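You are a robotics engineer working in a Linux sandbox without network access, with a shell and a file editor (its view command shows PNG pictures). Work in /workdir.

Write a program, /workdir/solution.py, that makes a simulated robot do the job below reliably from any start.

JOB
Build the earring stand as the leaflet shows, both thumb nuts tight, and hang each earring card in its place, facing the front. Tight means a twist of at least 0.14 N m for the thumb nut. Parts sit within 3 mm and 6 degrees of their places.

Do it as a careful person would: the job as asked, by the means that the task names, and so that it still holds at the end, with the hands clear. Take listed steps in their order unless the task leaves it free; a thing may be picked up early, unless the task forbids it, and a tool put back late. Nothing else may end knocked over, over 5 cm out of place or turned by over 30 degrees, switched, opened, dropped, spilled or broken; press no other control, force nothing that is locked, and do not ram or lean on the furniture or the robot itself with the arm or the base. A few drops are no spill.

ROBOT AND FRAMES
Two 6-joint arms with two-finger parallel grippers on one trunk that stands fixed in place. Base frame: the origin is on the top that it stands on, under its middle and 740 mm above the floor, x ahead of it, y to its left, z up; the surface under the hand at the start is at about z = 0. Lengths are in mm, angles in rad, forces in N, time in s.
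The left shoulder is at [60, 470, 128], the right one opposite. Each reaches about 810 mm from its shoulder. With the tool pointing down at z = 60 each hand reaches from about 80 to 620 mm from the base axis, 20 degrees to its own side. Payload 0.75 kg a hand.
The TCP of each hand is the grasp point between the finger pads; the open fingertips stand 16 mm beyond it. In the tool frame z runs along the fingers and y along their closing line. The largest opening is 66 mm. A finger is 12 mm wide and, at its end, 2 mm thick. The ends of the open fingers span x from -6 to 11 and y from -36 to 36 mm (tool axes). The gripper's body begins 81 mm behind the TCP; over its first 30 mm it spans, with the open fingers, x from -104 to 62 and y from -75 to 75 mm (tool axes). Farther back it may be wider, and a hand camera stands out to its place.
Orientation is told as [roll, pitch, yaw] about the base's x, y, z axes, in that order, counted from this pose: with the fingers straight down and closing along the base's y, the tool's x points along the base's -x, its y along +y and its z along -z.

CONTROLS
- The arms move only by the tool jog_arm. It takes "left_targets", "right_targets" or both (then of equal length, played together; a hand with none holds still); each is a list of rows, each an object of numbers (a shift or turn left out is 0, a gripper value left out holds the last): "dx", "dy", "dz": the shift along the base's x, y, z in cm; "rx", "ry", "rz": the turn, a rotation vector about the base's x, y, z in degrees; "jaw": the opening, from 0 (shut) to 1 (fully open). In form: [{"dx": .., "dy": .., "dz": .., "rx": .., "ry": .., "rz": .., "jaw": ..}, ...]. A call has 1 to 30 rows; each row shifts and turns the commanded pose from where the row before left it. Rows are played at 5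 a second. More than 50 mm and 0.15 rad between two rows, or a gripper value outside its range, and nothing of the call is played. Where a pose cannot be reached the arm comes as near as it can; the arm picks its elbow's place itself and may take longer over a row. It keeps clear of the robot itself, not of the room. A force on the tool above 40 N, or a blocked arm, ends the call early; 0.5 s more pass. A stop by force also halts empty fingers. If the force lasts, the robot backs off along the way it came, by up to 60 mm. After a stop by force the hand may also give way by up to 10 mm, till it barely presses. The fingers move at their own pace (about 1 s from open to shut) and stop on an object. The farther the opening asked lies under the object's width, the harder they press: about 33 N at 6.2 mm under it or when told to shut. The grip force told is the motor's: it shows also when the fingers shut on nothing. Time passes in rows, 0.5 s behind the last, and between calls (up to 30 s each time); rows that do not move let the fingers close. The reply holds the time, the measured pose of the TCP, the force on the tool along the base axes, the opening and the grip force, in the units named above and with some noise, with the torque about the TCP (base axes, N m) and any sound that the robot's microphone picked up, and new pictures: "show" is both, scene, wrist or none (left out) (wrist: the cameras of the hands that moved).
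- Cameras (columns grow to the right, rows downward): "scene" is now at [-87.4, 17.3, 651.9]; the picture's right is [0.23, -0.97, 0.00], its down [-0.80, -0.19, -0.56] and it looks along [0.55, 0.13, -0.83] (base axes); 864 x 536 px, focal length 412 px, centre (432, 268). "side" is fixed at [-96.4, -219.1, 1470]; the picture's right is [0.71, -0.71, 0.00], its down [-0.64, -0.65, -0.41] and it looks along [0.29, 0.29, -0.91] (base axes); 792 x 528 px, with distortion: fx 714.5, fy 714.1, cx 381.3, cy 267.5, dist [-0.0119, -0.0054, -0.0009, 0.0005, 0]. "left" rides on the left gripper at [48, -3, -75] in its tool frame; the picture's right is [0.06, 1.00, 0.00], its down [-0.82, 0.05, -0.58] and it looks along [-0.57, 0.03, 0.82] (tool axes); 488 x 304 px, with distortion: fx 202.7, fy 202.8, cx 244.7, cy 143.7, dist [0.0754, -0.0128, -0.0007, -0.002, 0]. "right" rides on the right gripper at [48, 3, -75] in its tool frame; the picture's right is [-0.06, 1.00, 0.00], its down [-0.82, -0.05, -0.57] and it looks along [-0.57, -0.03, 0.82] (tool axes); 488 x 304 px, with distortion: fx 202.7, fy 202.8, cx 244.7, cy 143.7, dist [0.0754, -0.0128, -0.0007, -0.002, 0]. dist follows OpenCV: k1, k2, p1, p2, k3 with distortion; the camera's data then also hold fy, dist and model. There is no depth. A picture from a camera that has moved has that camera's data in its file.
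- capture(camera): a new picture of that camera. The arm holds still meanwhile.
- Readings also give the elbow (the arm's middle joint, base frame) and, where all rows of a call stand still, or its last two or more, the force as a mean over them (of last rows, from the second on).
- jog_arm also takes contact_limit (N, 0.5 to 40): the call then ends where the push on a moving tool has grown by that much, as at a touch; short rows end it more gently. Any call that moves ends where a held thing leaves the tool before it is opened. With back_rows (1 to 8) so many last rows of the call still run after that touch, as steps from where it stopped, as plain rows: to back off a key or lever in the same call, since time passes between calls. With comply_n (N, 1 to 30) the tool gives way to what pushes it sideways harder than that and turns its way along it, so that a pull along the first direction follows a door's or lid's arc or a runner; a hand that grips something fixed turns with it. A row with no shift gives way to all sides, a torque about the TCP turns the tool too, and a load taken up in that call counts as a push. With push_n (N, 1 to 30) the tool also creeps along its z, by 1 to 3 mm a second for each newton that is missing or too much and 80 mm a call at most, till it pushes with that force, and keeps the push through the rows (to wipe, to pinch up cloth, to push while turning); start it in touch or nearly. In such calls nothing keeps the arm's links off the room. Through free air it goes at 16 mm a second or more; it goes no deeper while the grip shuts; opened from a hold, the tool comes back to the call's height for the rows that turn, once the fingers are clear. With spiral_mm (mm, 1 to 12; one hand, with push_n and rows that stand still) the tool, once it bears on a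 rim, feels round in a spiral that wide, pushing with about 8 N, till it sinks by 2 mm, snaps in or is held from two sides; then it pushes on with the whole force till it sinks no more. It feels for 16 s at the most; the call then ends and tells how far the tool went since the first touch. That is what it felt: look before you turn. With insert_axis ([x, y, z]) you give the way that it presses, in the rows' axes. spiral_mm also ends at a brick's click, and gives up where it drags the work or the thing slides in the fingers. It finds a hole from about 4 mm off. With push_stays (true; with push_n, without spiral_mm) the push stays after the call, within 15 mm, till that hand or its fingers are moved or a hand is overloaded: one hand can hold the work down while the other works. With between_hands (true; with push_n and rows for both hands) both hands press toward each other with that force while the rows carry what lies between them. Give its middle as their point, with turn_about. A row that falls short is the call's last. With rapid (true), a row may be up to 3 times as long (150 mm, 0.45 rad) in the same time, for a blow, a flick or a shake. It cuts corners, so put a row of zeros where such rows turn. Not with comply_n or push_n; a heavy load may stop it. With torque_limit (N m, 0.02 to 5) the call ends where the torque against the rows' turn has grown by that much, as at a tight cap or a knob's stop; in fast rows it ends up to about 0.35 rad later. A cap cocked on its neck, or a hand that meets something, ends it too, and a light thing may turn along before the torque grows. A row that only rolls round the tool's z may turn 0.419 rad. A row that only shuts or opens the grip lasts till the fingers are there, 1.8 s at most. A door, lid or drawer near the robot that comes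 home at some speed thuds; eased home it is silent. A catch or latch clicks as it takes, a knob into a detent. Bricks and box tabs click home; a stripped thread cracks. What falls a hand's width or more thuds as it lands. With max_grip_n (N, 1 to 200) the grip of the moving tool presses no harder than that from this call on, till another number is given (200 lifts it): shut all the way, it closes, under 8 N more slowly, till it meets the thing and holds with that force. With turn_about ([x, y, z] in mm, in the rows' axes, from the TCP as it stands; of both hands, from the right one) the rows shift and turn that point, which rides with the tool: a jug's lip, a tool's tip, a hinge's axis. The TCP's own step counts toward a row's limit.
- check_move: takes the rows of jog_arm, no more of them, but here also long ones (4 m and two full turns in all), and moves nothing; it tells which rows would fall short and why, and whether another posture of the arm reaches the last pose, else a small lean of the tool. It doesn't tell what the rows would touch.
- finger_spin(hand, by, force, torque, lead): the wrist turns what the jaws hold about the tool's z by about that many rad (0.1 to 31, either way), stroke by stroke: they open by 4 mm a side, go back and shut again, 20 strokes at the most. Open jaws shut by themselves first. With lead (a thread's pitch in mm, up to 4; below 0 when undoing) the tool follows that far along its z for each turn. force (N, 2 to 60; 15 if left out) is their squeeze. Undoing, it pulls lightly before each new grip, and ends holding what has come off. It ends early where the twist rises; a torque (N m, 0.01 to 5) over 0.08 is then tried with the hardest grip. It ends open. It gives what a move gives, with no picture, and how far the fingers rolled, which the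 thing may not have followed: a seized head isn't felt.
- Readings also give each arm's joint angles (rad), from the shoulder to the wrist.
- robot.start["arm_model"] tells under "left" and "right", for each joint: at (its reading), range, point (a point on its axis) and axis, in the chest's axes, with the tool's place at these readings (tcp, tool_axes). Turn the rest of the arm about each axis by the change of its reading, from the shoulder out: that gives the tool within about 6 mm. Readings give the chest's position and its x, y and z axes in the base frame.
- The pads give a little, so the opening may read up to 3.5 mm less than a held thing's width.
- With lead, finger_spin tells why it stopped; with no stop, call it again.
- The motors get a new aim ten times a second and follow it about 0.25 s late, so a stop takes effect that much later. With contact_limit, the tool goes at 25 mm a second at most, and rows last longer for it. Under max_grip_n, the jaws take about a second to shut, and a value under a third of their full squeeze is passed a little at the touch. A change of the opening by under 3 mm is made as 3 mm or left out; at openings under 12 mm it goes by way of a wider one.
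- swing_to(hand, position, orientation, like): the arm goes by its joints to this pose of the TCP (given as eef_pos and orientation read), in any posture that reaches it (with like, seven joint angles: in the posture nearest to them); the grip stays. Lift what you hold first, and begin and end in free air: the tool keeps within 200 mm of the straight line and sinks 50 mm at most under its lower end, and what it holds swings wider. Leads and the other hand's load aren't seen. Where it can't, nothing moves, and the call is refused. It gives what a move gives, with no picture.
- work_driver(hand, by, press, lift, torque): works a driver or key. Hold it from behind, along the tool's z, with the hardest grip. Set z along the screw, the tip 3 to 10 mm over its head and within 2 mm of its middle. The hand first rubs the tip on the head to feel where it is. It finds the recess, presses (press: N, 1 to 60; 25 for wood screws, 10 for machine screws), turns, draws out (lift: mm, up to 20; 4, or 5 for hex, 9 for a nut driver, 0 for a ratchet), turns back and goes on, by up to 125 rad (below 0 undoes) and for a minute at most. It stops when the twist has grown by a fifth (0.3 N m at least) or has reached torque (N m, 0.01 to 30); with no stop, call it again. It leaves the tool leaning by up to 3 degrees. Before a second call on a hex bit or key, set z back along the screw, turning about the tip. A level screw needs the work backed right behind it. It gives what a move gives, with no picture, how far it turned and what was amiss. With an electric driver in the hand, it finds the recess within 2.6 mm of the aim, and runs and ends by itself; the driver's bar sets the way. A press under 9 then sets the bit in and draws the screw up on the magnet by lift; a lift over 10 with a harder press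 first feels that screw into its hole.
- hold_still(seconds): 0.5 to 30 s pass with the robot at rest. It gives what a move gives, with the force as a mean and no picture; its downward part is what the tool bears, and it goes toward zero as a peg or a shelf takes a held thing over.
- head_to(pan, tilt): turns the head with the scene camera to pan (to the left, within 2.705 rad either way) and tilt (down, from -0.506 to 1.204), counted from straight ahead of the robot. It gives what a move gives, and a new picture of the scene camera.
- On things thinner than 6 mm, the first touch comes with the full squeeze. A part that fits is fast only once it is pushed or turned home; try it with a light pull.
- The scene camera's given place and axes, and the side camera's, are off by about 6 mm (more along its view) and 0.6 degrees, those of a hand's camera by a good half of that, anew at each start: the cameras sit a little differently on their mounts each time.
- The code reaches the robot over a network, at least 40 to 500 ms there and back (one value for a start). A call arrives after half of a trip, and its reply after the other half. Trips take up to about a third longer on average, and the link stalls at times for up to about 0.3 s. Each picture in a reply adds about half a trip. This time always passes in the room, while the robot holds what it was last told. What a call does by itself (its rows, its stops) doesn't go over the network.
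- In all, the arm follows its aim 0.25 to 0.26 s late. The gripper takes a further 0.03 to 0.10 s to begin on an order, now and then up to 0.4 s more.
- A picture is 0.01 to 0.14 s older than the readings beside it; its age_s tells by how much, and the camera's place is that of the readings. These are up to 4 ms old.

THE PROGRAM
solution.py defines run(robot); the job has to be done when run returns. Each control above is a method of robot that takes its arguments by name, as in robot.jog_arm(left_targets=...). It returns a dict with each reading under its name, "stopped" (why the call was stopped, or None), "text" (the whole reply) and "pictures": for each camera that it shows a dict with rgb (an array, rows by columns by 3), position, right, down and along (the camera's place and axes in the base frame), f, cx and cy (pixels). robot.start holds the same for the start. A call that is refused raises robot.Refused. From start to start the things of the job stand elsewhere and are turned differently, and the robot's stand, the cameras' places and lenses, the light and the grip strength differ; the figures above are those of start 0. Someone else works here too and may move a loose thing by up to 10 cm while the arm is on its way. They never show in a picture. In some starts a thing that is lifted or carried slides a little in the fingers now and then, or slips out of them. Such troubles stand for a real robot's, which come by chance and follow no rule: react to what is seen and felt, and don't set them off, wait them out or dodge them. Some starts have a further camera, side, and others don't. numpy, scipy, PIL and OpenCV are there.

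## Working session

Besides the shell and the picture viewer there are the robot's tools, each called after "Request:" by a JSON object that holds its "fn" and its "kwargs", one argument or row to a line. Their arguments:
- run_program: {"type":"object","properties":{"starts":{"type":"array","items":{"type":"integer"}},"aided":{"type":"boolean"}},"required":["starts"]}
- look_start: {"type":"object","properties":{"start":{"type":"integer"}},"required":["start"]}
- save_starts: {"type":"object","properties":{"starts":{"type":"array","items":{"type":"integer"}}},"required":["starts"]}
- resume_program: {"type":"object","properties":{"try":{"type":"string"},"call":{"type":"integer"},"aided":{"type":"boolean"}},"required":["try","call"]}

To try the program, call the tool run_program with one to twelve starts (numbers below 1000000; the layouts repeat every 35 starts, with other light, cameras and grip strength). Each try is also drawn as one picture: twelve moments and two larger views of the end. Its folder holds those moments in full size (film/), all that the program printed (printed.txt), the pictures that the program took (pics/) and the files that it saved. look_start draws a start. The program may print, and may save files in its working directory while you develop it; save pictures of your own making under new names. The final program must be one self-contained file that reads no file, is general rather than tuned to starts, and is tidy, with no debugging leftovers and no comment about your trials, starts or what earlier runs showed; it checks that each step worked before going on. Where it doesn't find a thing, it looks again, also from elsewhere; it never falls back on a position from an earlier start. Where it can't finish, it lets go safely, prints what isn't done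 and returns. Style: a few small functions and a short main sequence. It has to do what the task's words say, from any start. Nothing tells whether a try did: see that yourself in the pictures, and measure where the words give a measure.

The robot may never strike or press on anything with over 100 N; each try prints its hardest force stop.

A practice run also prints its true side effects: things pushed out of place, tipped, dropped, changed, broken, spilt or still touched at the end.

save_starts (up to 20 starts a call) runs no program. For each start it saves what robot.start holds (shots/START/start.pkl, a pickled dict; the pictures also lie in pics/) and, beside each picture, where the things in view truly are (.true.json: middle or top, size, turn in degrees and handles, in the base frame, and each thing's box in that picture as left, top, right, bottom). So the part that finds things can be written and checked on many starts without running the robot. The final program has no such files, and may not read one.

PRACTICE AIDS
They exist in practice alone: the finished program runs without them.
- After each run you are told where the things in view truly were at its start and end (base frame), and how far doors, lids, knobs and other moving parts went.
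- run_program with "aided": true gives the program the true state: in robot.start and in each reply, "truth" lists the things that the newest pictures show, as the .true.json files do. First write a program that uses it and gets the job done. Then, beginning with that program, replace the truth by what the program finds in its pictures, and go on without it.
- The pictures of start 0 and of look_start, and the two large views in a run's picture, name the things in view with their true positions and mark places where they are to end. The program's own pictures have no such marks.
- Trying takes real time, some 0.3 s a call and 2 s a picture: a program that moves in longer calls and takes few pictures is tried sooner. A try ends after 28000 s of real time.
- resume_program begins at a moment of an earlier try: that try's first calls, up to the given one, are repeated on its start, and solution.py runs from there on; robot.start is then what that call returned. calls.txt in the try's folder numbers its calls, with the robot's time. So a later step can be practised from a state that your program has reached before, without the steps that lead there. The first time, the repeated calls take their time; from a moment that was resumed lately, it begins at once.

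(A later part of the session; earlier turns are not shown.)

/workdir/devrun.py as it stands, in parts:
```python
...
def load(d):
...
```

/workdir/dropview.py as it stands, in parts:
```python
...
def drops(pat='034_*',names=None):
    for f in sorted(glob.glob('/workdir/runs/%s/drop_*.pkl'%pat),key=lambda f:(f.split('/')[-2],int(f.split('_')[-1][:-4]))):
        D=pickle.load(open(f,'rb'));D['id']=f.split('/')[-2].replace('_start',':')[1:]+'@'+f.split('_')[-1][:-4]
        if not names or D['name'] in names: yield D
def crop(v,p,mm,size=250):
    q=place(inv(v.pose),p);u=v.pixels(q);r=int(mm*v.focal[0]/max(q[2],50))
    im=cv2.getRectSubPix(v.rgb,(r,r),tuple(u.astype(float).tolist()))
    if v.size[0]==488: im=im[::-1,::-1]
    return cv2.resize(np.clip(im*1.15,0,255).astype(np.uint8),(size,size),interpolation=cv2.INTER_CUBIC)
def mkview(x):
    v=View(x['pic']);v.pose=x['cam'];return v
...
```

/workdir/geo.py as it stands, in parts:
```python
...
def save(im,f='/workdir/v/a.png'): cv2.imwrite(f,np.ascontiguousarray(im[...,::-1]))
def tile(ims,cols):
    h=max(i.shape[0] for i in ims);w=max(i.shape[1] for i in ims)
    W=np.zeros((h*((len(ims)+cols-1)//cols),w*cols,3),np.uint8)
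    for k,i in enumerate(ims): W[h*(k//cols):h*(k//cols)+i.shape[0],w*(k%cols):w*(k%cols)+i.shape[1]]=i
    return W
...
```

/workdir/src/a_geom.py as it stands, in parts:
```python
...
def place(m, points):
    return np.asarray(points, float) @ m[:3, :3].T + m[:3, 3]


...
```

```bash
cd /workdir; cat src/n_search.py t31.py dropview.py devcell.py dev.py sol.sh dropset.py
```

```text
# ---------------------------------------------------------------- a part that has fallen

class Sight:
    """A hand picture, with maps of the edges in it that the known bodies do not explain."""

    def __init__(self, view, bodies):
        self.view, self.bodies, self.to_view = view, bodies, inv(view.pose)
        face, _, planes, colours = view.draw(bodies)
        self.near = (planes[face] * view.rays(np.moveaxis(np.indices(view.size).T, -1, -1))).sum(-1).astype(np.float32)
        look = np.c_[unit(planes), colours].astype(np.float32)[face]
        known = cv2.morphologyEx(look, cv2.MORPH_GRADIENT, np.ones((5, 5))).max(-1) > 0.15
        free = (view.valid & ~known & (colours[face, 0] > np.log(MASK[0] + 18.5))).astype(np.float32)
        strength, angle = gradients(view, 0.06)
        self.maps = {}
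        for blur in (4, 2, 1):
            maps = [cv2.dilate(strength * free * np.cos(angle - turn) ** 8, np.ones((blur // 2 * 2 + 1,) * 2))
                    for turn in np.arange(8, dtype=np.float32) * np.float32(np.pi / 8)]
            self.maps[blur] = np.array([cv2.GaussianBlur(m - (cv2.blur(m, (31, 31)) + 0.1) * free, (0, 0), blur * 0.8) for m in maps])

    def evidence(self, poses, points, directions, blur):
        """For each pose, how well edge points with these directions lie on unexplained edges."""
        m = (self.to_view @ poses).astype(np.float32)
        x, y, z = np.moveaxis(m[:, :3, :3] @ points.T + m[:, :3, 3:], 1, 0)
        dx, dy, dz = np.moveaxis(m[:, :3, :3] @ directions.T, 1, 0)
        near = 1 / np.maximum(z, NEAR)
        x, y = x * near, y * near
        kind = np.rint(np.arctan2(dx - x * dz, y * dz - dy) * (8 / np.pi)).astype(int) % 8
        u, v = (np.clip(a * f + c + 0.5, 0, n - 1).astype(int)
                for a, f, c, n in zip((x, y), self.view.focal, self.view.centre, self.view.size))
        return (self.maps[blur][kind, v, u] * (self.near[v, u] < near * 1.02)).mean(1)


def gradients(view, faint):
    level = cv2.GaussianBlur(np.log(view.light), (0, 0), 0.7)
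    gx, gy = (cv2.Sobel(level, cv2.CV_32F, *order) / 4 for order in ((1, 0), (0, 1)))
    k = (gx ** 2 + gy ** 2).argmax(2)[..., None]
    gx, gy = (np.take_along_axis(g, k, 2)[..., 0] for g in (gx, gy))
    size = gx ** 2 + gy ** 2
    return size / (size + faint ** 2), np.arctan2(gy, gx)


def many(turns, shifts):
    poses = np.tile(np.eye(4), (len(shifts), 1, 1))
    poses[:, :3, :3], poses[:, :3, 3] = turns.as_matrix(), shifts
    return poses


def creases(shape, count):
    """Points spread evenly over a shape's sharp edges, with their directions."""
    e = np.array([edge for edge in shape.edges if edge[2] @ edge[3] < 0.87])
    lengths = np.cumsum(norm(e[:, 1] - e[:, 0], axis=1))
    at = np.interp((np.arange(count) + 0.5) / count * lengths[-1], np.r_[0, lengths], np.arange(len(e) + 1))
    e = e[at.astype(int)]
    return (e[:, 0] + (at % 1)[:, None] * (e[:, 1] - e[:, 0])).astype(np.float32), unit(e[:, 1] - e[:, 0]).astype(np.float32)


def likely_poses(shape, sights, reliefs, centre, reach, count=150000):
    """Tries random poses in which a shape lies on what is under it, and improves the best ones step by step."""
    rng, low, high = np.random.default_rng(0), shape.points.min(0), shape.points.max(0)
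    middle, size = pose((low + high) / 2), high - low
    points, directions = creases(shape.at(inv(middle)), 60)

    def marks(poses, blur):
        return np.concatenate([sum(sight.evidence(some, points, directions, blur) for sight in sights)
                               for some in np.array_split(poses, len(poses) // 2000 + 1)])

    def sinking(poses, relief):
        return relief.lift(np.moveaxis(poses[:, :3, :3] @ points.T + poses[:, :3, 3:], 1, 2))

    lying = Rotation.from_euler("xy", [(0, 90), (90, 0), (0, 0), (0, -90), (-90, 0), (180, 0)], degrees=True)
    turns = lying[rng.choice(6, count, p=np.tile(size ** -0.7, 2) / 2 / (size ** -0.7).sum())]
    tilts = rng.normal(size=(count, 3)) * rng.choice([0.03, 0.15, 0.45], (count, 1))
    turns = Rotation.from_rotvec(tilts) * Rotation.from_euler("z", rng.uniform(0, 2 * np.pi, (count, 1))) * turns
    poses = many(turns, np.c_[centre[:2] + rng.normal(size=(count, 2)) * reach / 2, np.zeros(count)])
    for some, relief in zip(np.array_split(poses, len(reliefs)), reliefs):
        some[:, 2, 3] += sinking(some, relief)
    poses = poses[np.argsort(-marks(poses, 4))]
    levers = np.hypot(np.roll(size, 1), np.roll(size, 2)) / 2
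    for keep, blur, rounds in ((500, 4, 3), (150, 4, 4), (60, 2, 8), (25, 1, 12)):
        poses = poses[:keep]
        for _ in range(rounds):
            steps = rng.normal(size=(keep * 60, 6)) * rng.choice([0.3, 1, 2.5], (keep * 60, 1)) * blur
            steps *= rng.choice([0, 1, 1], steps.shape)
            steps[::60] = 0
            tries = np.repeat(poses, 60, 0) @ many(Rotation.from_rotvec(steps[:, 3:] / levers), steps[:, :3] * (size / 60 + 0.6))
            found = (marks(tries, blur) - 0.1 * np.maximum(sinking(tries, reliefs[0]) - 2, 0)).reshape(keep, 60)
            poses = tries[np.arange(keep) * 60 + found.argmax(1)]
        poses = poses[np.argsort(-found.max(1))]
    return poses @ inv(middle), np.sort(found.max(1))[::-1]
from dropview import *
from nutset import SH
def setup(D,which='far'):
    S=[]
    for x in D[which]:
        v=mkview(x);S.append(Sight(v,[(fingers(x['w']),inv(v.pose)@x['tool'])]+[(SH[k],inv(v.pose)@m) for k,f,m in x['parts']]))
    parts=D[which][-1]['parts']
    R=[Relief([(SH[k],m) for k,f,m in parts if k in ('base','rack','tray')]),Relief([(SH[k],m) for k,f,m in parts])]
    back=D['stop']+unit(D['start']-D['stop'])*min(norm(D['start']-D['stop']),110)
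    return S,R,back
def mid(sh): return (sh.points.min(0)+sh.points.max(0))/2
def one(D):
    if not D['far']: return D['id'],None,None
    S,R,back=setup(D);sh=SH[D['name']];t0=time.time()
    P,sc=likely_poses(sh,S,R,back,200);t=D['truth']
    e=[norm(place(m,mid(sh))-t['centre']) for m in P] if t else [0]
    k=int(np.argmin(np.array(e)>6))
    print(D['id'],D['name'],len(S),'%.0fs'%(time.time()-t0),'err %.0f'%e[0],'score %.2f'%sc[0],'tilt %.0f'%np.degrees(np.arccos(P[0][2,2])),t and t['tilt'],'| first good',k if min(e)<=6 else None,'%.2f'%sc[k],flush=True)
    return D['id'],P,sc
if __name__=='__main__':
    from multiprocessing import Pool
    cv2.setNumThreads(1)
    Ds=[D for D in drops('03[24]_*',sys.argv[1:]) if D['id'] not in('34:20@74','34:23@205')]
    with Pool(2) as p: out=p.map(one,Ds,1)
    pickle.dump({a:(b,c) for a,b,c in out},open('found.pkl','wb'))
from dev import *
def drops(pat='034_*',names=None):
    for f in sorted(glob.glob('/workdir/runs/%s/drop_*.pkl'%pat),key=lambda f:(f.split('/')[-2],int(f.split('_')[-1][:-4]))):
        D=pickle.load(open(f,'rb'));D['id']=f.split('/')[-2].replace('_start',':')[1:]+'@'+f.split('_')[-1][:-4]
        if not names or D['name'] in names: yield D
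def crop(v,p,mm,size=250):
    q=place(inv(v.pose),p);u=v.pixels(q);r=int(mm*v.focal[0]/max(q[2],50))
    im=cv2.getRectSubPix(v.rgb,(r,r),tuple(u.astype(float).tolist()))
    if v.size[0]==488: im=im[::-1,::-1]
    return cv2.resize(np.clip(im*1.15,0,255).astype(np.uint8),(size,size),interpolation=cv2.INTER_CUBIC)
def mkview(x):
    v=View(x['pic']);v.pose=x['cam'];return v
if __name__=='__main__':
    ims=[]
    for D in drops(sys.argv[1],sys.argv[3:]):
        t=D['truth']
        if not t: continue
        V=[mkview(x) for x in (D['near'] or D['far'])]
        im=crop(V[len(V)//2],np.array(t['centre']),float(sys.argv[2]),300);cv2.putText(im,'%s %s t%d'%(D['id'],D['name'],t['tilt']),(3,15),0,.5,(255,0,0),2);ims.append(im)
    save(tile(ims,5));print(len(ims))
"development harness: logging, overlays, checkpoints"
import sys; sys.path.insert(0,'/workdir')
import dev,copy
from dev import *
from devrun import Rec
from exlib import aim
P=lambda t:pose(t['centre'][:2]+[0],(0,0,t['yaw']))
def log(*a):
    with open('log.txt','a') as f: print(*a,file=f)
def d6(m): v=to_vec(m);return np.r_[v[:3],np.degrees(v[3:])]
_look,_observe,_locate,_follow,_grip=Cell.look,Cell.observe,Cell.locate,Arm.follow,Arm.grip
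def snap(c):
    W=c.world
    pickle.dump((c.robot.n,W.where('camera'),W.where(),c.arm.width,[(p.name,p.frame,c.where(p)) for p in c.parts]),open('states.pkl','ab'))
def look(c,*frames):
    out=_look(c,*frames);snap(c);return out
def observe(c,frame,*a,**k):
    W=c.world;g=inv(W.where())@W.where(frame);r=_observe(c,frame,*a,**k);e=difference(inv(g),inv(W.where(frame))@W.where())
    log(c.robot.n,'  observe',frame,'%.2f'%r,-e[:3].round(1),-np.degrees(e[3:]).round(1));return r
def locate(c,part,*a,**k):
    g=part.at;r=_locate(c,part,*a,**k);log(c.robot.n,'  locate',part.name,part.frame,r,'%.2f/%d'%(dev.LAST.share,dev.LAST.count),d6(inv(g)@part.at).round(1));snap(c);return r
def follow(a,path,*b,**k):
    _follow(a,path,*b,**k)
    if len(path):
        e=difference(a.chain(a.q)[0],a.chain(path[-1])[0])
        log(a.robot.n,a.hand[0],'t%.0f'%a.reply['time'],'rows',len(path),a.chain(a.q)[0][:3,3].round(),'err',e[:3].round(1),np.degrees(e[3:]).round(1),'F',a.reply[a.hand+'_force'],'w',a.width,a.reply['stopped'] or '')
_send=Arm.send
def send(a,rows,**k):
    r=_send(a,rows,**k);t=[l for l in a.reply['text'].split('\n') if 'heard' in l]
    if t or not r or (rows and all(x.get('dx',0)==0 for x in rows) and sum(x.get('rz',0) for x in rows)<-1): log(a.robot.n,'send t%.0f'%a.reply['time'],'j6 %.0f twist %.2f'%(np.degrees(a.q[5]),a.twist()),a.width,(a.reply['stopped'] or '')[:75],*t)
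    return r
Arm.send=send
def grip(a,*b,**k):
    _grip(a,*b,**k);log(a.robot.n,'grip',b,a.width,a.reply[a.hand+'_finger_force'])
_fit=Fit.__init__
def fit(f,*a,**k): _fit(f,*a,**k);dev.LAST=f
Fit.__init__=fit
Cell.look,Cell.observe,Cell.locate,Arm.follow,Arm.grip=look,observe,locate,follow,grip
def checkpoint(c,tag,quiet=False):
    rb=c.robot;n=rb.n;c.robot=c.arm.robot=None;v,c.view=c.view,None
    if hasattr(c,'right'): c.right.robot=None
    pickle.dump((n,c),open('cp_%s.pkl'%tag,'wb'));c.robot=c.arm.robot=rb;c.view=v
    if hasattr(c,'right'): c.right.robot=rb
    if not quiet: print('checkpoint',tag,n)
def restore(robot,d,tag):
    n,c=pickle.load(open('/workdir/runs/%s/cp_%s.pkl'%(d,tag),'rb'));rb=Rec(robot,n);c.robot=c.arm.robot=rb
    if hasattr(c,'right'): c.right.robot=rb
    return c
TRAY_ORDER=(('black','cream','teal'),('cream','pink','black'),('black','teal','pink'))
slot=lambda i,j:pose((56*i,56*j,6),(-1.3,0,0))@pose((0,3.15,48.4))
def aided_cell(robot):
    rb=Rec(robot);c=Cell(rb);c.right=Arm(rb,'right');T=rb.start['truth']
    by=lambda n:[t for t in T if t['name']==n]
    c.world.put('stand',P(by('earring stand base')[0]),3,1)
    c.world.put('rack',P(min(by('stepped side'),key=lambda t:t['centre'][1])),3,1)
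    cards=by('earring card');c.world.put('tray',pose([*np.mean([t['centre'][:2] for t in cards],0),0],(0,0,cards[0]['yaw']))@pose((0,-3,0)),3,1)
    c.add('base',BASE,'stand');c.add('rack',RACK,'rack');c.add('tray',TRAY,'tray')
    for x in (0,-40): c.add('side',SIDE,'rack',pose((x,-2,16)))
    for x in (114,88,62): c.add('rail',RAIL,'rack',pose((x,-8,22),(0,0,90)))
    c.add('sign',SIGN,'rack',pose((36,-8,22),(0,0,90)))
    for j,r in enumerate(TRAY_ORDER):
        for i,k in enumerate(r): c.add(k,CARDS[k],'tray',slot(i-1,j-1))
    return c
def right_to(c,m,**k):
    a=c.right;a.follow(a.paced([a.posture(m)],35),**k)
def show(c,t,d,az,el):
    try: right_to(c,aim(t,d,az,el,18),show='wrist')
    except Trouble: log('unreachable show')
def calib(c):
    S=c.world.where('stand')
    c.travel(aim(S[:3,3],260,0,75,15));c.look('tool','stand','rack','tray')
    c.travel(aim(S[:3,3],230,60,70,15),jaw=35);c.look('tool','stand','rack')
    c.travel(aim(S[:3,3],240,-80,70,15),jaw=66);c.look('stand','tray')
def watch(rb):
    "logs true jumps of things between pictures (aided runs)"
    put=rb.put;last={}
    def put2(name,kw,r):
        put(name,kw,r)
        for t in r.get('truth') or []:
            if t['name']=='earring stand base':
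                p=np.r_[t['centre'][:2],t['yaw']]
                if 'p' in last and norm(p-last['p'])>3: log(rb.n,'TRUE base moved',(p-last['p']).round())
                last['p']=p
    rb.put=put2;return rb
def main(robot,start=None,until=99,TRIES=3):
    import traceback
    dev.print=lambda *a:log(*a);dev.d6=d6;dev.TRIES=TRIES
    k=0;out=[]
    try:
        if start:
            c=restore(robot,*start);watch(c.robot);k=start[1]
            if not hasattr(c,'tray_trail'): c.tray_trail=[]
        else: c=Cell(watch(Rec(robot)));survey(c)
        for step in steps(c)[k:until]:
            log(c.robot.n,'STEP',k,step[0].__name__);checkpoint(c,k,quiet=True)
            try:
                if step[0]==fit_card and not any(p.name=='rail' and p.frame=='stand' and abs(p.at[1,3]-step[2][1,3])<5 for p in c.parts): raise Trouble('no rail')
                attempt(c,*step)
            except Trouble as e:
                out.append('%d@%d %s'%(k,c.robot.n,str(e)[:40]));log(c.robot.n,'FAILED',k,e)
                held=[p for p in c.parts if p.frame=='tool']
                if k<2 or (held and c.arm.width>1): break
                for p in held: p.frame,p.at='table',pose((0,0,-200))
                c.go(raised(c.world.where(),30))
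            k+=1
    except Exception as e: log(traceback.format_exc());out.append('CRASH %d %r'%(k,e))
    print(out)
import glob,pickle,sys,os,time
for _f in sorted(glob.glob('/workdir/src/[a-z]_*.py')): exec(compile(open(_f).read(),_f,'exec'))
from geo import save,tile,grid,lgd,tool,Cam,rectify
def overlay(v,bodies,s=2,crop=None,fits=(),rot=True,gain=1.3):
    im=cv2.resize(np.clip(v.rgb*gain,0,255).astype(np.uint8),None,fx=s,fy=s,interpolation=cv2.INTER_CUBIC)
    d=v.draw(bodies)
    cols=[(0,255,255),(255,0,255),(255,255,255),(255,255,0)]
    for k,(sh,m) in enumerate(bodies):
        if not sh.edges: continue
        if sh.faces and tuple(sh.faces[0][2])==MASK:
            mk=cv2.resize((d[1][d[0]]==k).astype(np.uint8),None,fx=s,fy=s,interpolation=0); im[(mk>0)&(cv2.erode(mk,np.ones((3,3)))==0)]=(255,128,0); continue
        p,n,c=v.edge_points(sh,m,d,step=2.5 if s<4 else 1.5)
        for u in v.pixels(place(m,p)):
            x,y=np.rint((u+.5)*s-.5).astype(int)
            if 0<=x<im.shape[1] and 0<=y<im.shape[0]: im[y,x]=cols[k%4]
    for f in fits:
        if f.share>0:
            for u,q in zip(v.pixels(place(f.pose,f.points)),f.match):
                if q<.25: cv2.circle(im,tuple(np.rint((u+.5)*s-.5).astype(int).tolist()),1,(255,0,0),-1)
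    if rot and v.size[0]==488: im=im[::-1,::-1]
    if crop: im=im[crop[1]*s:crop[3]*s,crop[0]*s:crop[2]*s]
    return im
def locate(shape,points):
    e=np.array(shape.edges);a=e[:,0];d=e[:,1]-a
    t=np.clip(((points[:,None]-a)*d).sum(2)/np.maximum((d*d).sum(1),1e-9),0,1)
    k=norm(points[:,None]-a-t[...,None]*d,axis=2).argmin(1)
    return k,t[np.arange(len(k)),k][:,None]
def bundle(build,par,sig,items,iters=(3,2,2,1.5,1,1,.8,.8),psig=(5,2)):
    """items: list of [view,pose,others]; par dict; sig dict of free params"""
    par=dict(par);p0=dict(par);names=list(sig);n=len(names);g0=[it[1].copy() for it in items]
    for width in iters:
        sh=build(**par);E=np.array(sh.edges)
        dE=[(np.array(build(**{**par,k:par[k]+.01}).edges)-E)/.01 for k in names]
        H=np.zeros((n+6*len(items),)*2);b=np.zeros(len(H));info=[]
        for j,(v,m,oth) in enumerate(items):
            P,N,C=v.edge_points(sh,m,v.draw([(sh,m),*oth]),step=3)
            k,t=locate(sh,P);S=v.slopes(m,P,N)
            J=np.c_[np.array([((d[k,0]*(1-t)+d[k,1]*t)*S[:,:3]).sum(1) for d in dE]).T.reshape(len(P),n),S]
            st,wh=v.edge_strength(v.pixels(place(m,P)),N,C,8)
            fit=st*np.exp(-.5*(wh/width)**2);kk=fit.argmax(1);rr=np.arange(len(P));w=fit[rr,kk]/(fit[rr,kk]+.2)*4
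            idx=np.r_[:n,n+6*j:n+6*j+6];H[np.ix_(idx,idx)]+=J.T@(J*w[:,None]);b[idx]+=J.T@(w*wh[rr,kk])
            W=inv(spread(*psig));H[n+6*j:n+6*j+6,n+6*j:n+6*j+6]+=W;b[n+6*j:n+6*j+6]-=W@to_vec(inv(g0[j])@m)
            info.append((round(float(fit[rr,kk].mean()),2),round(float(np.sqrt((w*wh[rr,kk]**2).sum()/w.sum())),2)))
        for i,k in enumerate(names): H[i,i]+=1/sig[k]**2;b[i]-=(par[k]-p0[k])/sig[k]**2
        x=np.linalg.solve(H,b)
        for i,k in enumerate(names): par[k]+=x[i]
        for j,it in enumerate(items): it[1]=it[1]@from_vec(x[n+6*j:n+6*j+6])
    sd=np.sqrt(np.diag(inv(H)))
    print(' '.join('%s=%.2f(%.2f)'%(k,par[k],sd[i]) for i,k in enumerate(names)));print(info)
    return par
#!/bin/bash
# sol.sh "args of main" [module]
cat > /workdir/solution.py <<X
import sys; sys.path.insert(0,'/workdir')
from ${2:-devcell} import main
def run(robot): main(robot$1)
X
"dev: runs the job without nuts, with injected drops; pictures of each drop go to drop_N.pkl"
from devcell import *
import devcell,traceback
INJ={'on':None}
_travel=Cell.travel
def travel(c,target,jaw=None,**k):
    if INJ['on'] is not None and any(p.frame=='tool' for p in c.parts):
        INJ['now']=INJ['on'];INJ['on']=None
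    return _travel(c,target,jaw,**k)
Cell.travel=travel
_fol=Arm.follow
def follow(a,path,*b,**k):
    if INJ.get('now') is not None:
        j=int(INJ['now']*(len(path)-1));INJ['now']=None
        rows=a.rows(path[:j+6])+[{}]*3
        j=max(j-2,0);rows[j].update(opening(a.width+10));rows[min(j+5,len(rows)-1)].update(opening(0))
        a.send(rows);a.goal=a.q
        raise Trouble('injected drop')
    return _fol(a,path,*b,**k)
Arm.follow=follow
def round_views(c,point,dist,el,count):
    opts=[];R=c.relief()
    for az in range(0,360,20):
        t=looking_at(point,dist,az,el)
        try: q=c.world.joints(t)
        except Trouble: continue
        if R.lift(place(t,np.r_[fingers(66).points,PALM.points]),10)<-5 and abs(q[5])<2.9: opts.append((q[5],t))
    opts.sort(key=lambda o:o[0]);out=[]
    if not opts: return out
    for i in np.unique(np.linspace(0,len(opts)-1,count+(len(opts)>14)).round().astype(int)[:count]):
        c.travel(opts[i][1],jaw=66);r=c.robot.capture(camera='left');c.view=View(r['pictures']['left']);c.world.forget_play()
        sh=[c.observe(f) for f in ('stand','rack','tray')]
        out.append(dict(pic=r['pictures']['left'],cam=c.world.where('camera'),tool=c.world.where(),w=c.arm.width,truth=r.get('truth'),share=sh,parts=[(p.name,p.frame,c.where(p)) for p in c.parts]))
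    return out
NAMES={'side':'stepped side','rail':'card rail','sign':'stall sign',**{k:'earring card' for k in CARDS}}
def record(c,part,start,real):
    stop=c.world.where()[:3,3];c.parts.remove(part);n=c.robot.n
    c.go(raised(c.world.where(),20));c.travel(pose((200,640,270))@DOWN,jaw=66)
    r=c.robot.head_to(pan=.35,tilt=.98);c.arm.read(r)
    back=stop+unit(start-stop)*min(norm(start-stop),110);back[2]=20
    far=round_views(c,back,290,64,4)
    T=[t for rr in [r]+far for t in rr.get('truth') or [] if t['name']==NAMES.get(part.name)]
    known=[place(c.where(p),(p.shape.points.min(0)+p.shape.points.max(0))/2) for p in c.parts if NAMES.get(p.name)==NAMES.get(part.name)]+LOST+[np.zeros(3)]
    gap=lambda t:min(norm(np.array(t['centre'])-k) for k in known)
    t=max(T,key=gap) if T else None
    near=round_views(c,np.array(t['centre']),175,62,3) if t and t['centre'][2]>-20 else []
    if t: LOST.append(np.array(t['centre']))
    pickle.dump(dict(name=part.name,start=start,stop=stop,head=r['pictures']['scene'],far=far,near=near,truth=t,real=real,lost=list(LOST[:-1])),open('drop_%d.pkl'%n,'wb'))
    log(n,'DROP',part.name,real,t and (t['centre'],t['tilt'],t['foot_top_z']))
LOST=[]
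def main(robot,inject=True):
    dev.print=lambda *a:log(*a);dev.d6=d6;dev.TRIES=3
    s=int(os.getcwd().split('start')[-1]);rng=np.random.default_rng(s);out=[]
    drop={0:[2,3,1],1:[2,3,4,5,6,7],2:[2,4+s%3,7]+list(9+rng.choice(9,3,replace=False)),3:[3]+list(9+rng.choice(9,5,replace=False))}[s%4] if inject else []
    try:
        c=Cell(watch(Rec(robot)));survey(c);S=steps(c)
        for k in ([0,2,3,1] if inject and s%4==0 else range(8 if inject and s%4==1 else 18 if inject else 20)):
            step=S[k]
            if k in (2,3) and k not in drop: c.parts.remove(step[1]);continue
            if step[0]==fit_card and k not in drop and not any(p.name=='rail' and p.frame=='stand' and abs(p.at[1,3]-step[2][1,3])<5 for p in c.parts): continue
            log(c.robot.n,'STEP',k,step[0].__name__);checkpoint(c,k,quiet=True)
            INJ['on']=rng.uniform(.1,1) if k in drop else None
            start=c.where(step[1])[:3,3] if len(step)>1 and k<18 else None
            for _ in range(2):
                try: step[0](c,*step[1:]);break
                except Trouble as e:
                    log(c.robot.n,'TROUBLE',k,e);out.append('%d %s'%(k,str(e)[:25]))
                    held=[p for p in c.parts if p.frame=='tool']
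                    if held and (c.arm.width<1 or 'injected' in str(e)): record(c,held[0],start,'injected' not in str(e));break
                    look_round(c)
            if k<2 and step[1].frame!='stand' and not(inject and s%4==0): break
        if not inject:
            c.robot.hold_still(seconds=30);c.robot.capture(camera='left')
    except Exception as e: log(traceback.format_exc());out.append('CRASH %d %r'%(k,e))
    print([o for o in out if 'injected' not in o])
```

```bash
cd /workdir; cat tilts.py; python3 tilts.py 034; grep -h "TROUBLE\|TRUE base" runs/03[124]_*/log.txt | cut -d' ' -f2- | cut -c1-70 | sed 's/[0-9-]\+/N/g' | sort | uniq -c | sort -rn | head -30; cat devrun.py | head -40
```

```text
from dev import *
from devrun import load
for d in sorted(glob.glob('runs/%s_*'%sys.argv[1])):
    L=load(d);last=[r['truth'] for r in L if r.get('truth')][-1]
    print(d[5:],'bars',[b for a,b in sorted((t['centre'][2],t['tilt']) for t in last if t['name'] in('card rail','stall sign'))],
      'cards',[[t['tilt'] for t in last if t['name']=='earring card' and abs(t['centre'][2]-61-28*row)<5] for row in range(3)])
034_start16 bars [0, 0, 4, 0] cards [[], [], []]
034_start17 bars [90, 0, 6, 0] cards [[], [], []]
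034_start18 bars [90, 90, 0, 7] cards [[], [0, 0], [7, 7]]
034_start19 bars [6, 0, 0, 0] cards [[7, 6], [1], []]
034_start20 bars [0, 0, 0, 0] cards [[], [], []]
034_start21 bars [0, 0, 90, 0] cards [[], [], []]
034_start22 bars [0, 74, 0, 0] cards [[0, 0], [], [1, 1]]
034_start23 bars [138, 9, 7, 5] cards [[84], [42, 81], []]
034_start24 bars [4, 7, 12, 0] cards [[], [], []]
034_start25 bars [0, 90, 76, 94] cards [[], [], []]
034_start26 bars [0, 0, 2, 0] cards [[2, 3], [1], []]
034_start27 bars [0, 0, 0, 7] cards [[0], [1, 1], [1]]
     58 TROUBLE N injected drop
     12 TROUBLE N the tray is not where it was
     10 TROUBLE N the teal card does not go onto its rail
      6 TROUBLE fit_bar the rail is not between the fingers
      6 TROUBLE N the pink card does not go onto its rail
      3 TROUBLE N the hand is blocked
      3 TROUBLE N the cream card does not go onto its rail
      2 TROUBLE fit_nut a nut is not where it was
      2 TROUBLE fetch_tray the tray is not where it was
      2 TROUBLE N the teal is not between the fingers
      2 TROUBLE N the pink card is not on its rail
      2 TROUBLE N the black card does not go onto its rail
      2 TROUBLE N a move was cut short: stopped in row N (left hand): the held
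      2 TROUBLE N a move was cut short: stopped in row N (left hand): the hel
      1 TRUE base moved [N. N. N.]
      1 TRUE base moved [N. N.  N.]
      1 TROUBLE fit_side a side does not go onto its stud
      1 TROUBLE fit_side a move was cut short: stopped in row N (left hand): t
      1 TROUBLE fit_nut a move was cut short: stopped in row N (left hand): t
      1 TROUBLE fit_card the stand is not where it was
      1 TROUBLE fit_card the black is not between the fingers
      1 TROUBLE fit_card a move was cut short: stopped in row N (left hand): t
      1 TROUBLE fit_card a move was cut short: stopped in row N (left hand): 
      1 TROUBLE N the stand is not where it was
      1 TROUBLE N the pink is not between the fingers
      1 TROUBLE N the cream card is not on its rail
      1 TROUBLE N a pose is out of the arm's reach
      1 TROUBLE N a move was cut short: stopped in row N (left hand): the he
      1 TROUBLE N a move was cut short: stopped in row N (left hand): the fo
import pickle,sys,os,traceback
class Rec:
    "records every reply (without pixels) for offline replay"
    def __init__(s,rb,n=0):
        s.rb=rb;s.Refused=rb.Refused;s.start=rb.start;s.f=open('rec.pkl','wb');s.n=n;s.put('start',{},{**rb.start,'n0':n})
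    def put(s,name,kw,r):
        import cv2
        r=dict(r);r['pictures']={c:{**p,'rgb':cv2.imencode('.png',p['rgb'])[1]} for c,p in r.get('pictures',{}).items()}
        pickle.dump((name,kw,r),s.f);s.f.flush()
    def __getattr__(s,name):
        def call(**kw):
            r=getattr(s.rb,name)(**kw);s.n+=1;s.put(name,kw,r);return r
        return call
def load(d):
    import cv2
    out=[];f=open(d+'/rec.pkl','rb')
    while True:
        try: n,kw,r=pickle.load(f)
        except EOFError: return out
        for p in r['pictures'].values(): p['rgb']=cv2.imdecode(p['rgb'],1)
        r['call']=n;r['kw']=kw;out.append(r)
```

```bash
cd /workdir; cat lg.py; for s in 18 19; do grep -n "STEP\|TROUBLE\|DROP" runs/034_start$s/log.txt | cut -d: -f2 | cut -c1-60 | tr '\n' ';'; echo; done; cat > tilth.py <<'X'
from dev import *
from devrun import load
for d in sys.argv[1:]:
    d=glob.glob('runs/%03d_start%s'%(int(d.split(':')[0]),d.split(':')[1]))[0]
    L=load(d);old=None
    for n,r in enumerate(L):
        if r.get('truth'):
            s=sorted((t['name'][:4]+str(round(t['centre'][2]/7)*7),t['tilt']) for t in r['truth'] if t['centre'][2]>55 and t['name'] in('card rail','stall sign','earring card'))
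            s=[x for x in s if x[1]>1]
            if s!=old: print(n,s);old=s
X
python3 tilth.py 34:18 34:19 | cut -c1-150 | head -90
```

```text
"lg.py RUN from to [filter-out regex]: compact log"
import sys,glob,re
d=glob.glob('/workdir/runs/%s_start%s'%tuple((sys.argv[1]+':*').split(':')[:2]))[0];a,b=int(sys.argv[2]),int(sys.argv[3]);skip=sys.argv[4] if len(sys.argv)>4 else 'observe tool|grip'
n=0;tw=[]
for l in open(d+'/log.txt'):
    m=re.match(r'(\d+) ',l)
    if m: n=int(m[1])
    if not a<=n<=b or re.search(skip,l): continue
    m=re.match(r'\d+ send t\d+ j6 \S+ twist (\S+) (\S+) $',l)
    if m: tw.append(m[1][-3:]+('' if float(m[2])>20 else '/'+m[2]));continue
    if tw: print('   tw',*tw);tw=[]
    l=re.sub(r'(?<=[\[ ])-?0\.(?=[ \]])','0',l);l=re.sub(r'\. ',' ',l);l=re.sub(r'\s+',' ',l).replace('[ ','[').replace(' ]',']').replace('.]',']').replace(', ',' ').replace('observe','ob').replace('locate','lo').replace('rows ','r').replace(' l t',' t')
    print(l[:170])
9 STEP 0 fit_side;25 STEP 1 fit_side;43 STEP 2 fit_nut;51 TROUBLE 2 injected drop;51 DROP nut False None;63 STEP 4 fit_bar;73 TROUBLE 4 injected drop;73 DROP rail False ([340.0, 326.0, 2.0], 90, [0.0, 3.0]);92 STEP 5 fit_bar;112 STEP 6 fit_bar;132 STEP 7 fit_bar;141 TROUBLE 7 injected drop;141 DROP sign False ([342.0, 402.0, 32.0], 90, [30.0, 33.0]);160 STEP 8 fetch_tray;170 STEP 9 fit_card;198 STEP 10 fit_card;206 TROUBLE 10 injected drop;206 DROP cream False ([181.0, 2.0, 21.0], 80, [11.0, 32.0]);225 STEP 11 fit_card;245 STEP 12 fit_card;255 TROUBLE 12 injected drop;255 DROP teal False ([379.0, 237.0, 41.0], 180, [16.0, 66.0];274 STEP 13 fit_card;303 STEP 14 fit_card;320 STEP 15 fit_card;330 TROUBLE 15 injected drop;330 DROP pink False ([293.0, 167.0, 3.0], 80, [-7.0, 14.0]);
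9 STEP 0 fit_side;23 STEP 1 fit_side;40 STEP 3 fit_nut;49 TROUBLE 3 injected drop;49 DROP nut False None;61 STEP 4 fit_bar;81 STEP 5 fit_bar;102 STEP 6 fit_bar;122 STEP 7 fit_bar;143 STEP 8 fetch_tray;153 STEP 9 fit_card;161 TROUBLE 9 injected drop;161 DROP black False ([227.0, 75.0, 3.0], 80, [-7.0, 14.0]);173 STEP 10 fit_card;180 TROUBLE 10 injected drop;180 DROP cream False ([279.0, 41.0, 16.0], 124, [-2.0, 35.0];199 STEP 11 fit_card;206 TROUBLE 11 injected drop;206 DROP black False ([327.0, 69.0, 12.0], 102, [-1.0, 25.0];218 STEP 12 fit_card;225 TROUBLE 12 a move was cut short;225 DROP teal True ([125.0, -94.0, 31.0], 4, [5.0, 56.0]);243 STEP 13 fit_card;258 STEP 14 fit_card;267 TROUBLE 14 injected drop;267 DROP teal False ([339.0, -92.0, 5.0], 85, [-3.0, 13.0]);285 STEP 15 fit_card;300 STEP 16 fit_card;317 STEP 17 fit_card;349 TROUBLE 17 the pink card does not go onto its rail;374 TROUBLE 17 the pink card does not go onto its rail;
0 []
177 [('earr140', 5)]
179 [('earr126', 7)]
180 [('card133', 6), ('earr119', 8)]
181 [('card133', 7), ('earr119', 7)]
182 [('card133', 8), ('earr119', 8)]
183 [('card133', 7), ('earr119', 7)]
189 []
191 [('earr140', 7)]
193 [('earr133', 8)]
194 [('card133', 9), ('earr119', 8)]
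195 [('card133', 7), ('earr119', 7)]
196 []
197 [('card133', 7), ('earr119', 7)]
236 [('card133', 7), ('earr119', 7), ('earr133', 3)]
238 [('card133', 7), ('earr119', 7), ('earr126', 5)]
239 [('card133', 7), ('earr119', 7), ('earr126', 6)]
240 [('card133', 7), ('earr119', 7), ('earr133', 6)]
241 [('card133', 8), ('earr119', 6), ('earr119', 8)]
242 [('card133', 7), ('earr119', 7), ('earr119', 7)]
243 [('earr119', 3)]
244 [('card133', 7), ('earr119', 7), ('earr119', 7)]
281 [('card133', 7), ('earr112', 3), ('earr119', 7), ('earr119', 7)]
283 [('card133', 7), ('earr119', 7), ('earr119', 7)]
294 [('card133', 7), ('earr119', 7), ('earr119', 7), ('earr91', 2)]
295 [('card133', 7), ('earr105', 2), ('earr119', 7), ('earr119', 7)]
296 [('card133', 7), ('earr112', 2), ('earr119', 7), ('earr119', 7)]
298 [('card133', 7), ('earr119', 7), ('earr119', 7)]
312 [('card133', 7), ('earr112', 2), ('earr119', 7), ('earr119', 7)]
314 [('card133', 7), ('earr119', 7), ('earr119', 7)]
317 [('card133', 7), ('earr119', 7), ('earr119', 7), ('earr91', 2)]
318 [('card133', 7), ('earr119', 7), ('earr119', 7)]
0 []
255 [('earr91', 2)]
256 [('card105', 9), ('earr91', 9)]
257 []
293 [('earr84', 3)]
295 []
298 [('card77', 9), ('earr63', 9)]
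299 []
309 [('earr84', 3)]
311 [('earr77', 3)]
313 [('earr63', 3)]
314 [('earr63', 2)]
315 []
326 [('earr84', 3)]
328 [('earr77', 18)]
329 [('card77', 2), ('earr63', 2), ('earr63', 2), ('earr77', 19)]
330 [('card77', 2), ('earr63', 2), ('earr63', 2), ('earr77', 16)]
331 [('card77', 3), ('earr63', 3), ('earr63', 3), ('earr70', 3)]
332 [('earr84', 3)]
334 [('card77', 2), ('earr63', 2), ('earr63', 2), ('earr77', 19)]
335 [('card77', 3), ('earr63', 3), ('earr63', 3), ('earr77', 19)]
336 [('card77', 5), ('earr63', 5), ('earr63', 5), ('earr77', 18)]
337 [('card77', 5), ('earr63', 4), ('earr63', 5), ('earr70', 3)]
338 [('earr77', 3)]
343 [('card77', 4), ('earr63', 4), ('earr63', 7), ('earr70', 9)]
344 [('earr84', 9)]
346 [('earr77', 8)]
347 [('earr77', 7)]
348 [('card77', 2), ('earr63', 3), ('earr63', 3), ('earr70', 8)]
349 [('earr63', 2), ('earr84', 9)]
350 [('earr112', 8), ('earr63', 2)]
351 [('earr252', 62), ('earr63', 2)]
353 [('earr63', 2), ('earr84', 12)]
355 [('earr63', 2), ('earr84', 26)]
356 [('earr63', 2), ('earr84', 27)]
358 [('earr63', 2), ('earr77', 27)]
359 [('earr63', 2), ('earr91', 26)]
361 [('earr63', 3), ('earr77', 4)]
363 [('card77', 3), ('earr63', 4), ('earr63', 5), ('earr70', 5)]
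364 [('card77', 5), ('earr63', 5), ('earr63', 5), ('earr84', 6)]
366 [('card77', 7), ('earr63', 7), ('earr63', 7), ('earr77', 6)]
367 [('card77', 6), ('earr63', 6), ('earr63', 7), ('earr77', 6)]
368 [('card77', 7), ('earr63', 7), ('earr63', 7), ('earr77', 6)]
369 [('card77', 4), ('earr63', 4), ('earr63', 4), ('earr70', 6)]
370 [('card77', 5), ('earr63', 5), ('earr63', 6), ('earr84', 6)]
372 [('card77', 5), ('earr63', 5), ('earr63', 6), ('earr77', 6)]
373 [('card77', 4), ('earr63', 4), ('earr63', 5), ('earr70', 7)]
374 [('card77', 6), ('earr63', 6), ('earr63', 7), ('earr84', 6)]
375 [('card77', 6), ('earr112', 6), ('earr63', 6), ('earr63', 7)]
376 [('card77', 6), ('earr259', 69), ('earr63', 6), ('earr63', 7)]
```

```bash
cd /workdir; cat > t32.py <<'X'
from dropview import *
F=pickle.load(open('found.pkl','rb'));ims=[]
for D in drops('03[24]_*',['nut']):
    if D['id'] not in F or F[D['id']][0] is None: continue
    p=place(F[D['id']][0][0],(0,0,8))
    V=sorted([mkview(x) for x in D['far']],key=lambda v:place(inv(v.pose),p)[2])
    for v in V[:2]:
        im=crop(v,p,60,150);cv2.putText(im,D['id'],(3,15),0,.45,(255,0,0),1);ims.append(im)
save(tile(ims,8));print(len(ims))
X
python3 t32.py
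```

```text
36
```

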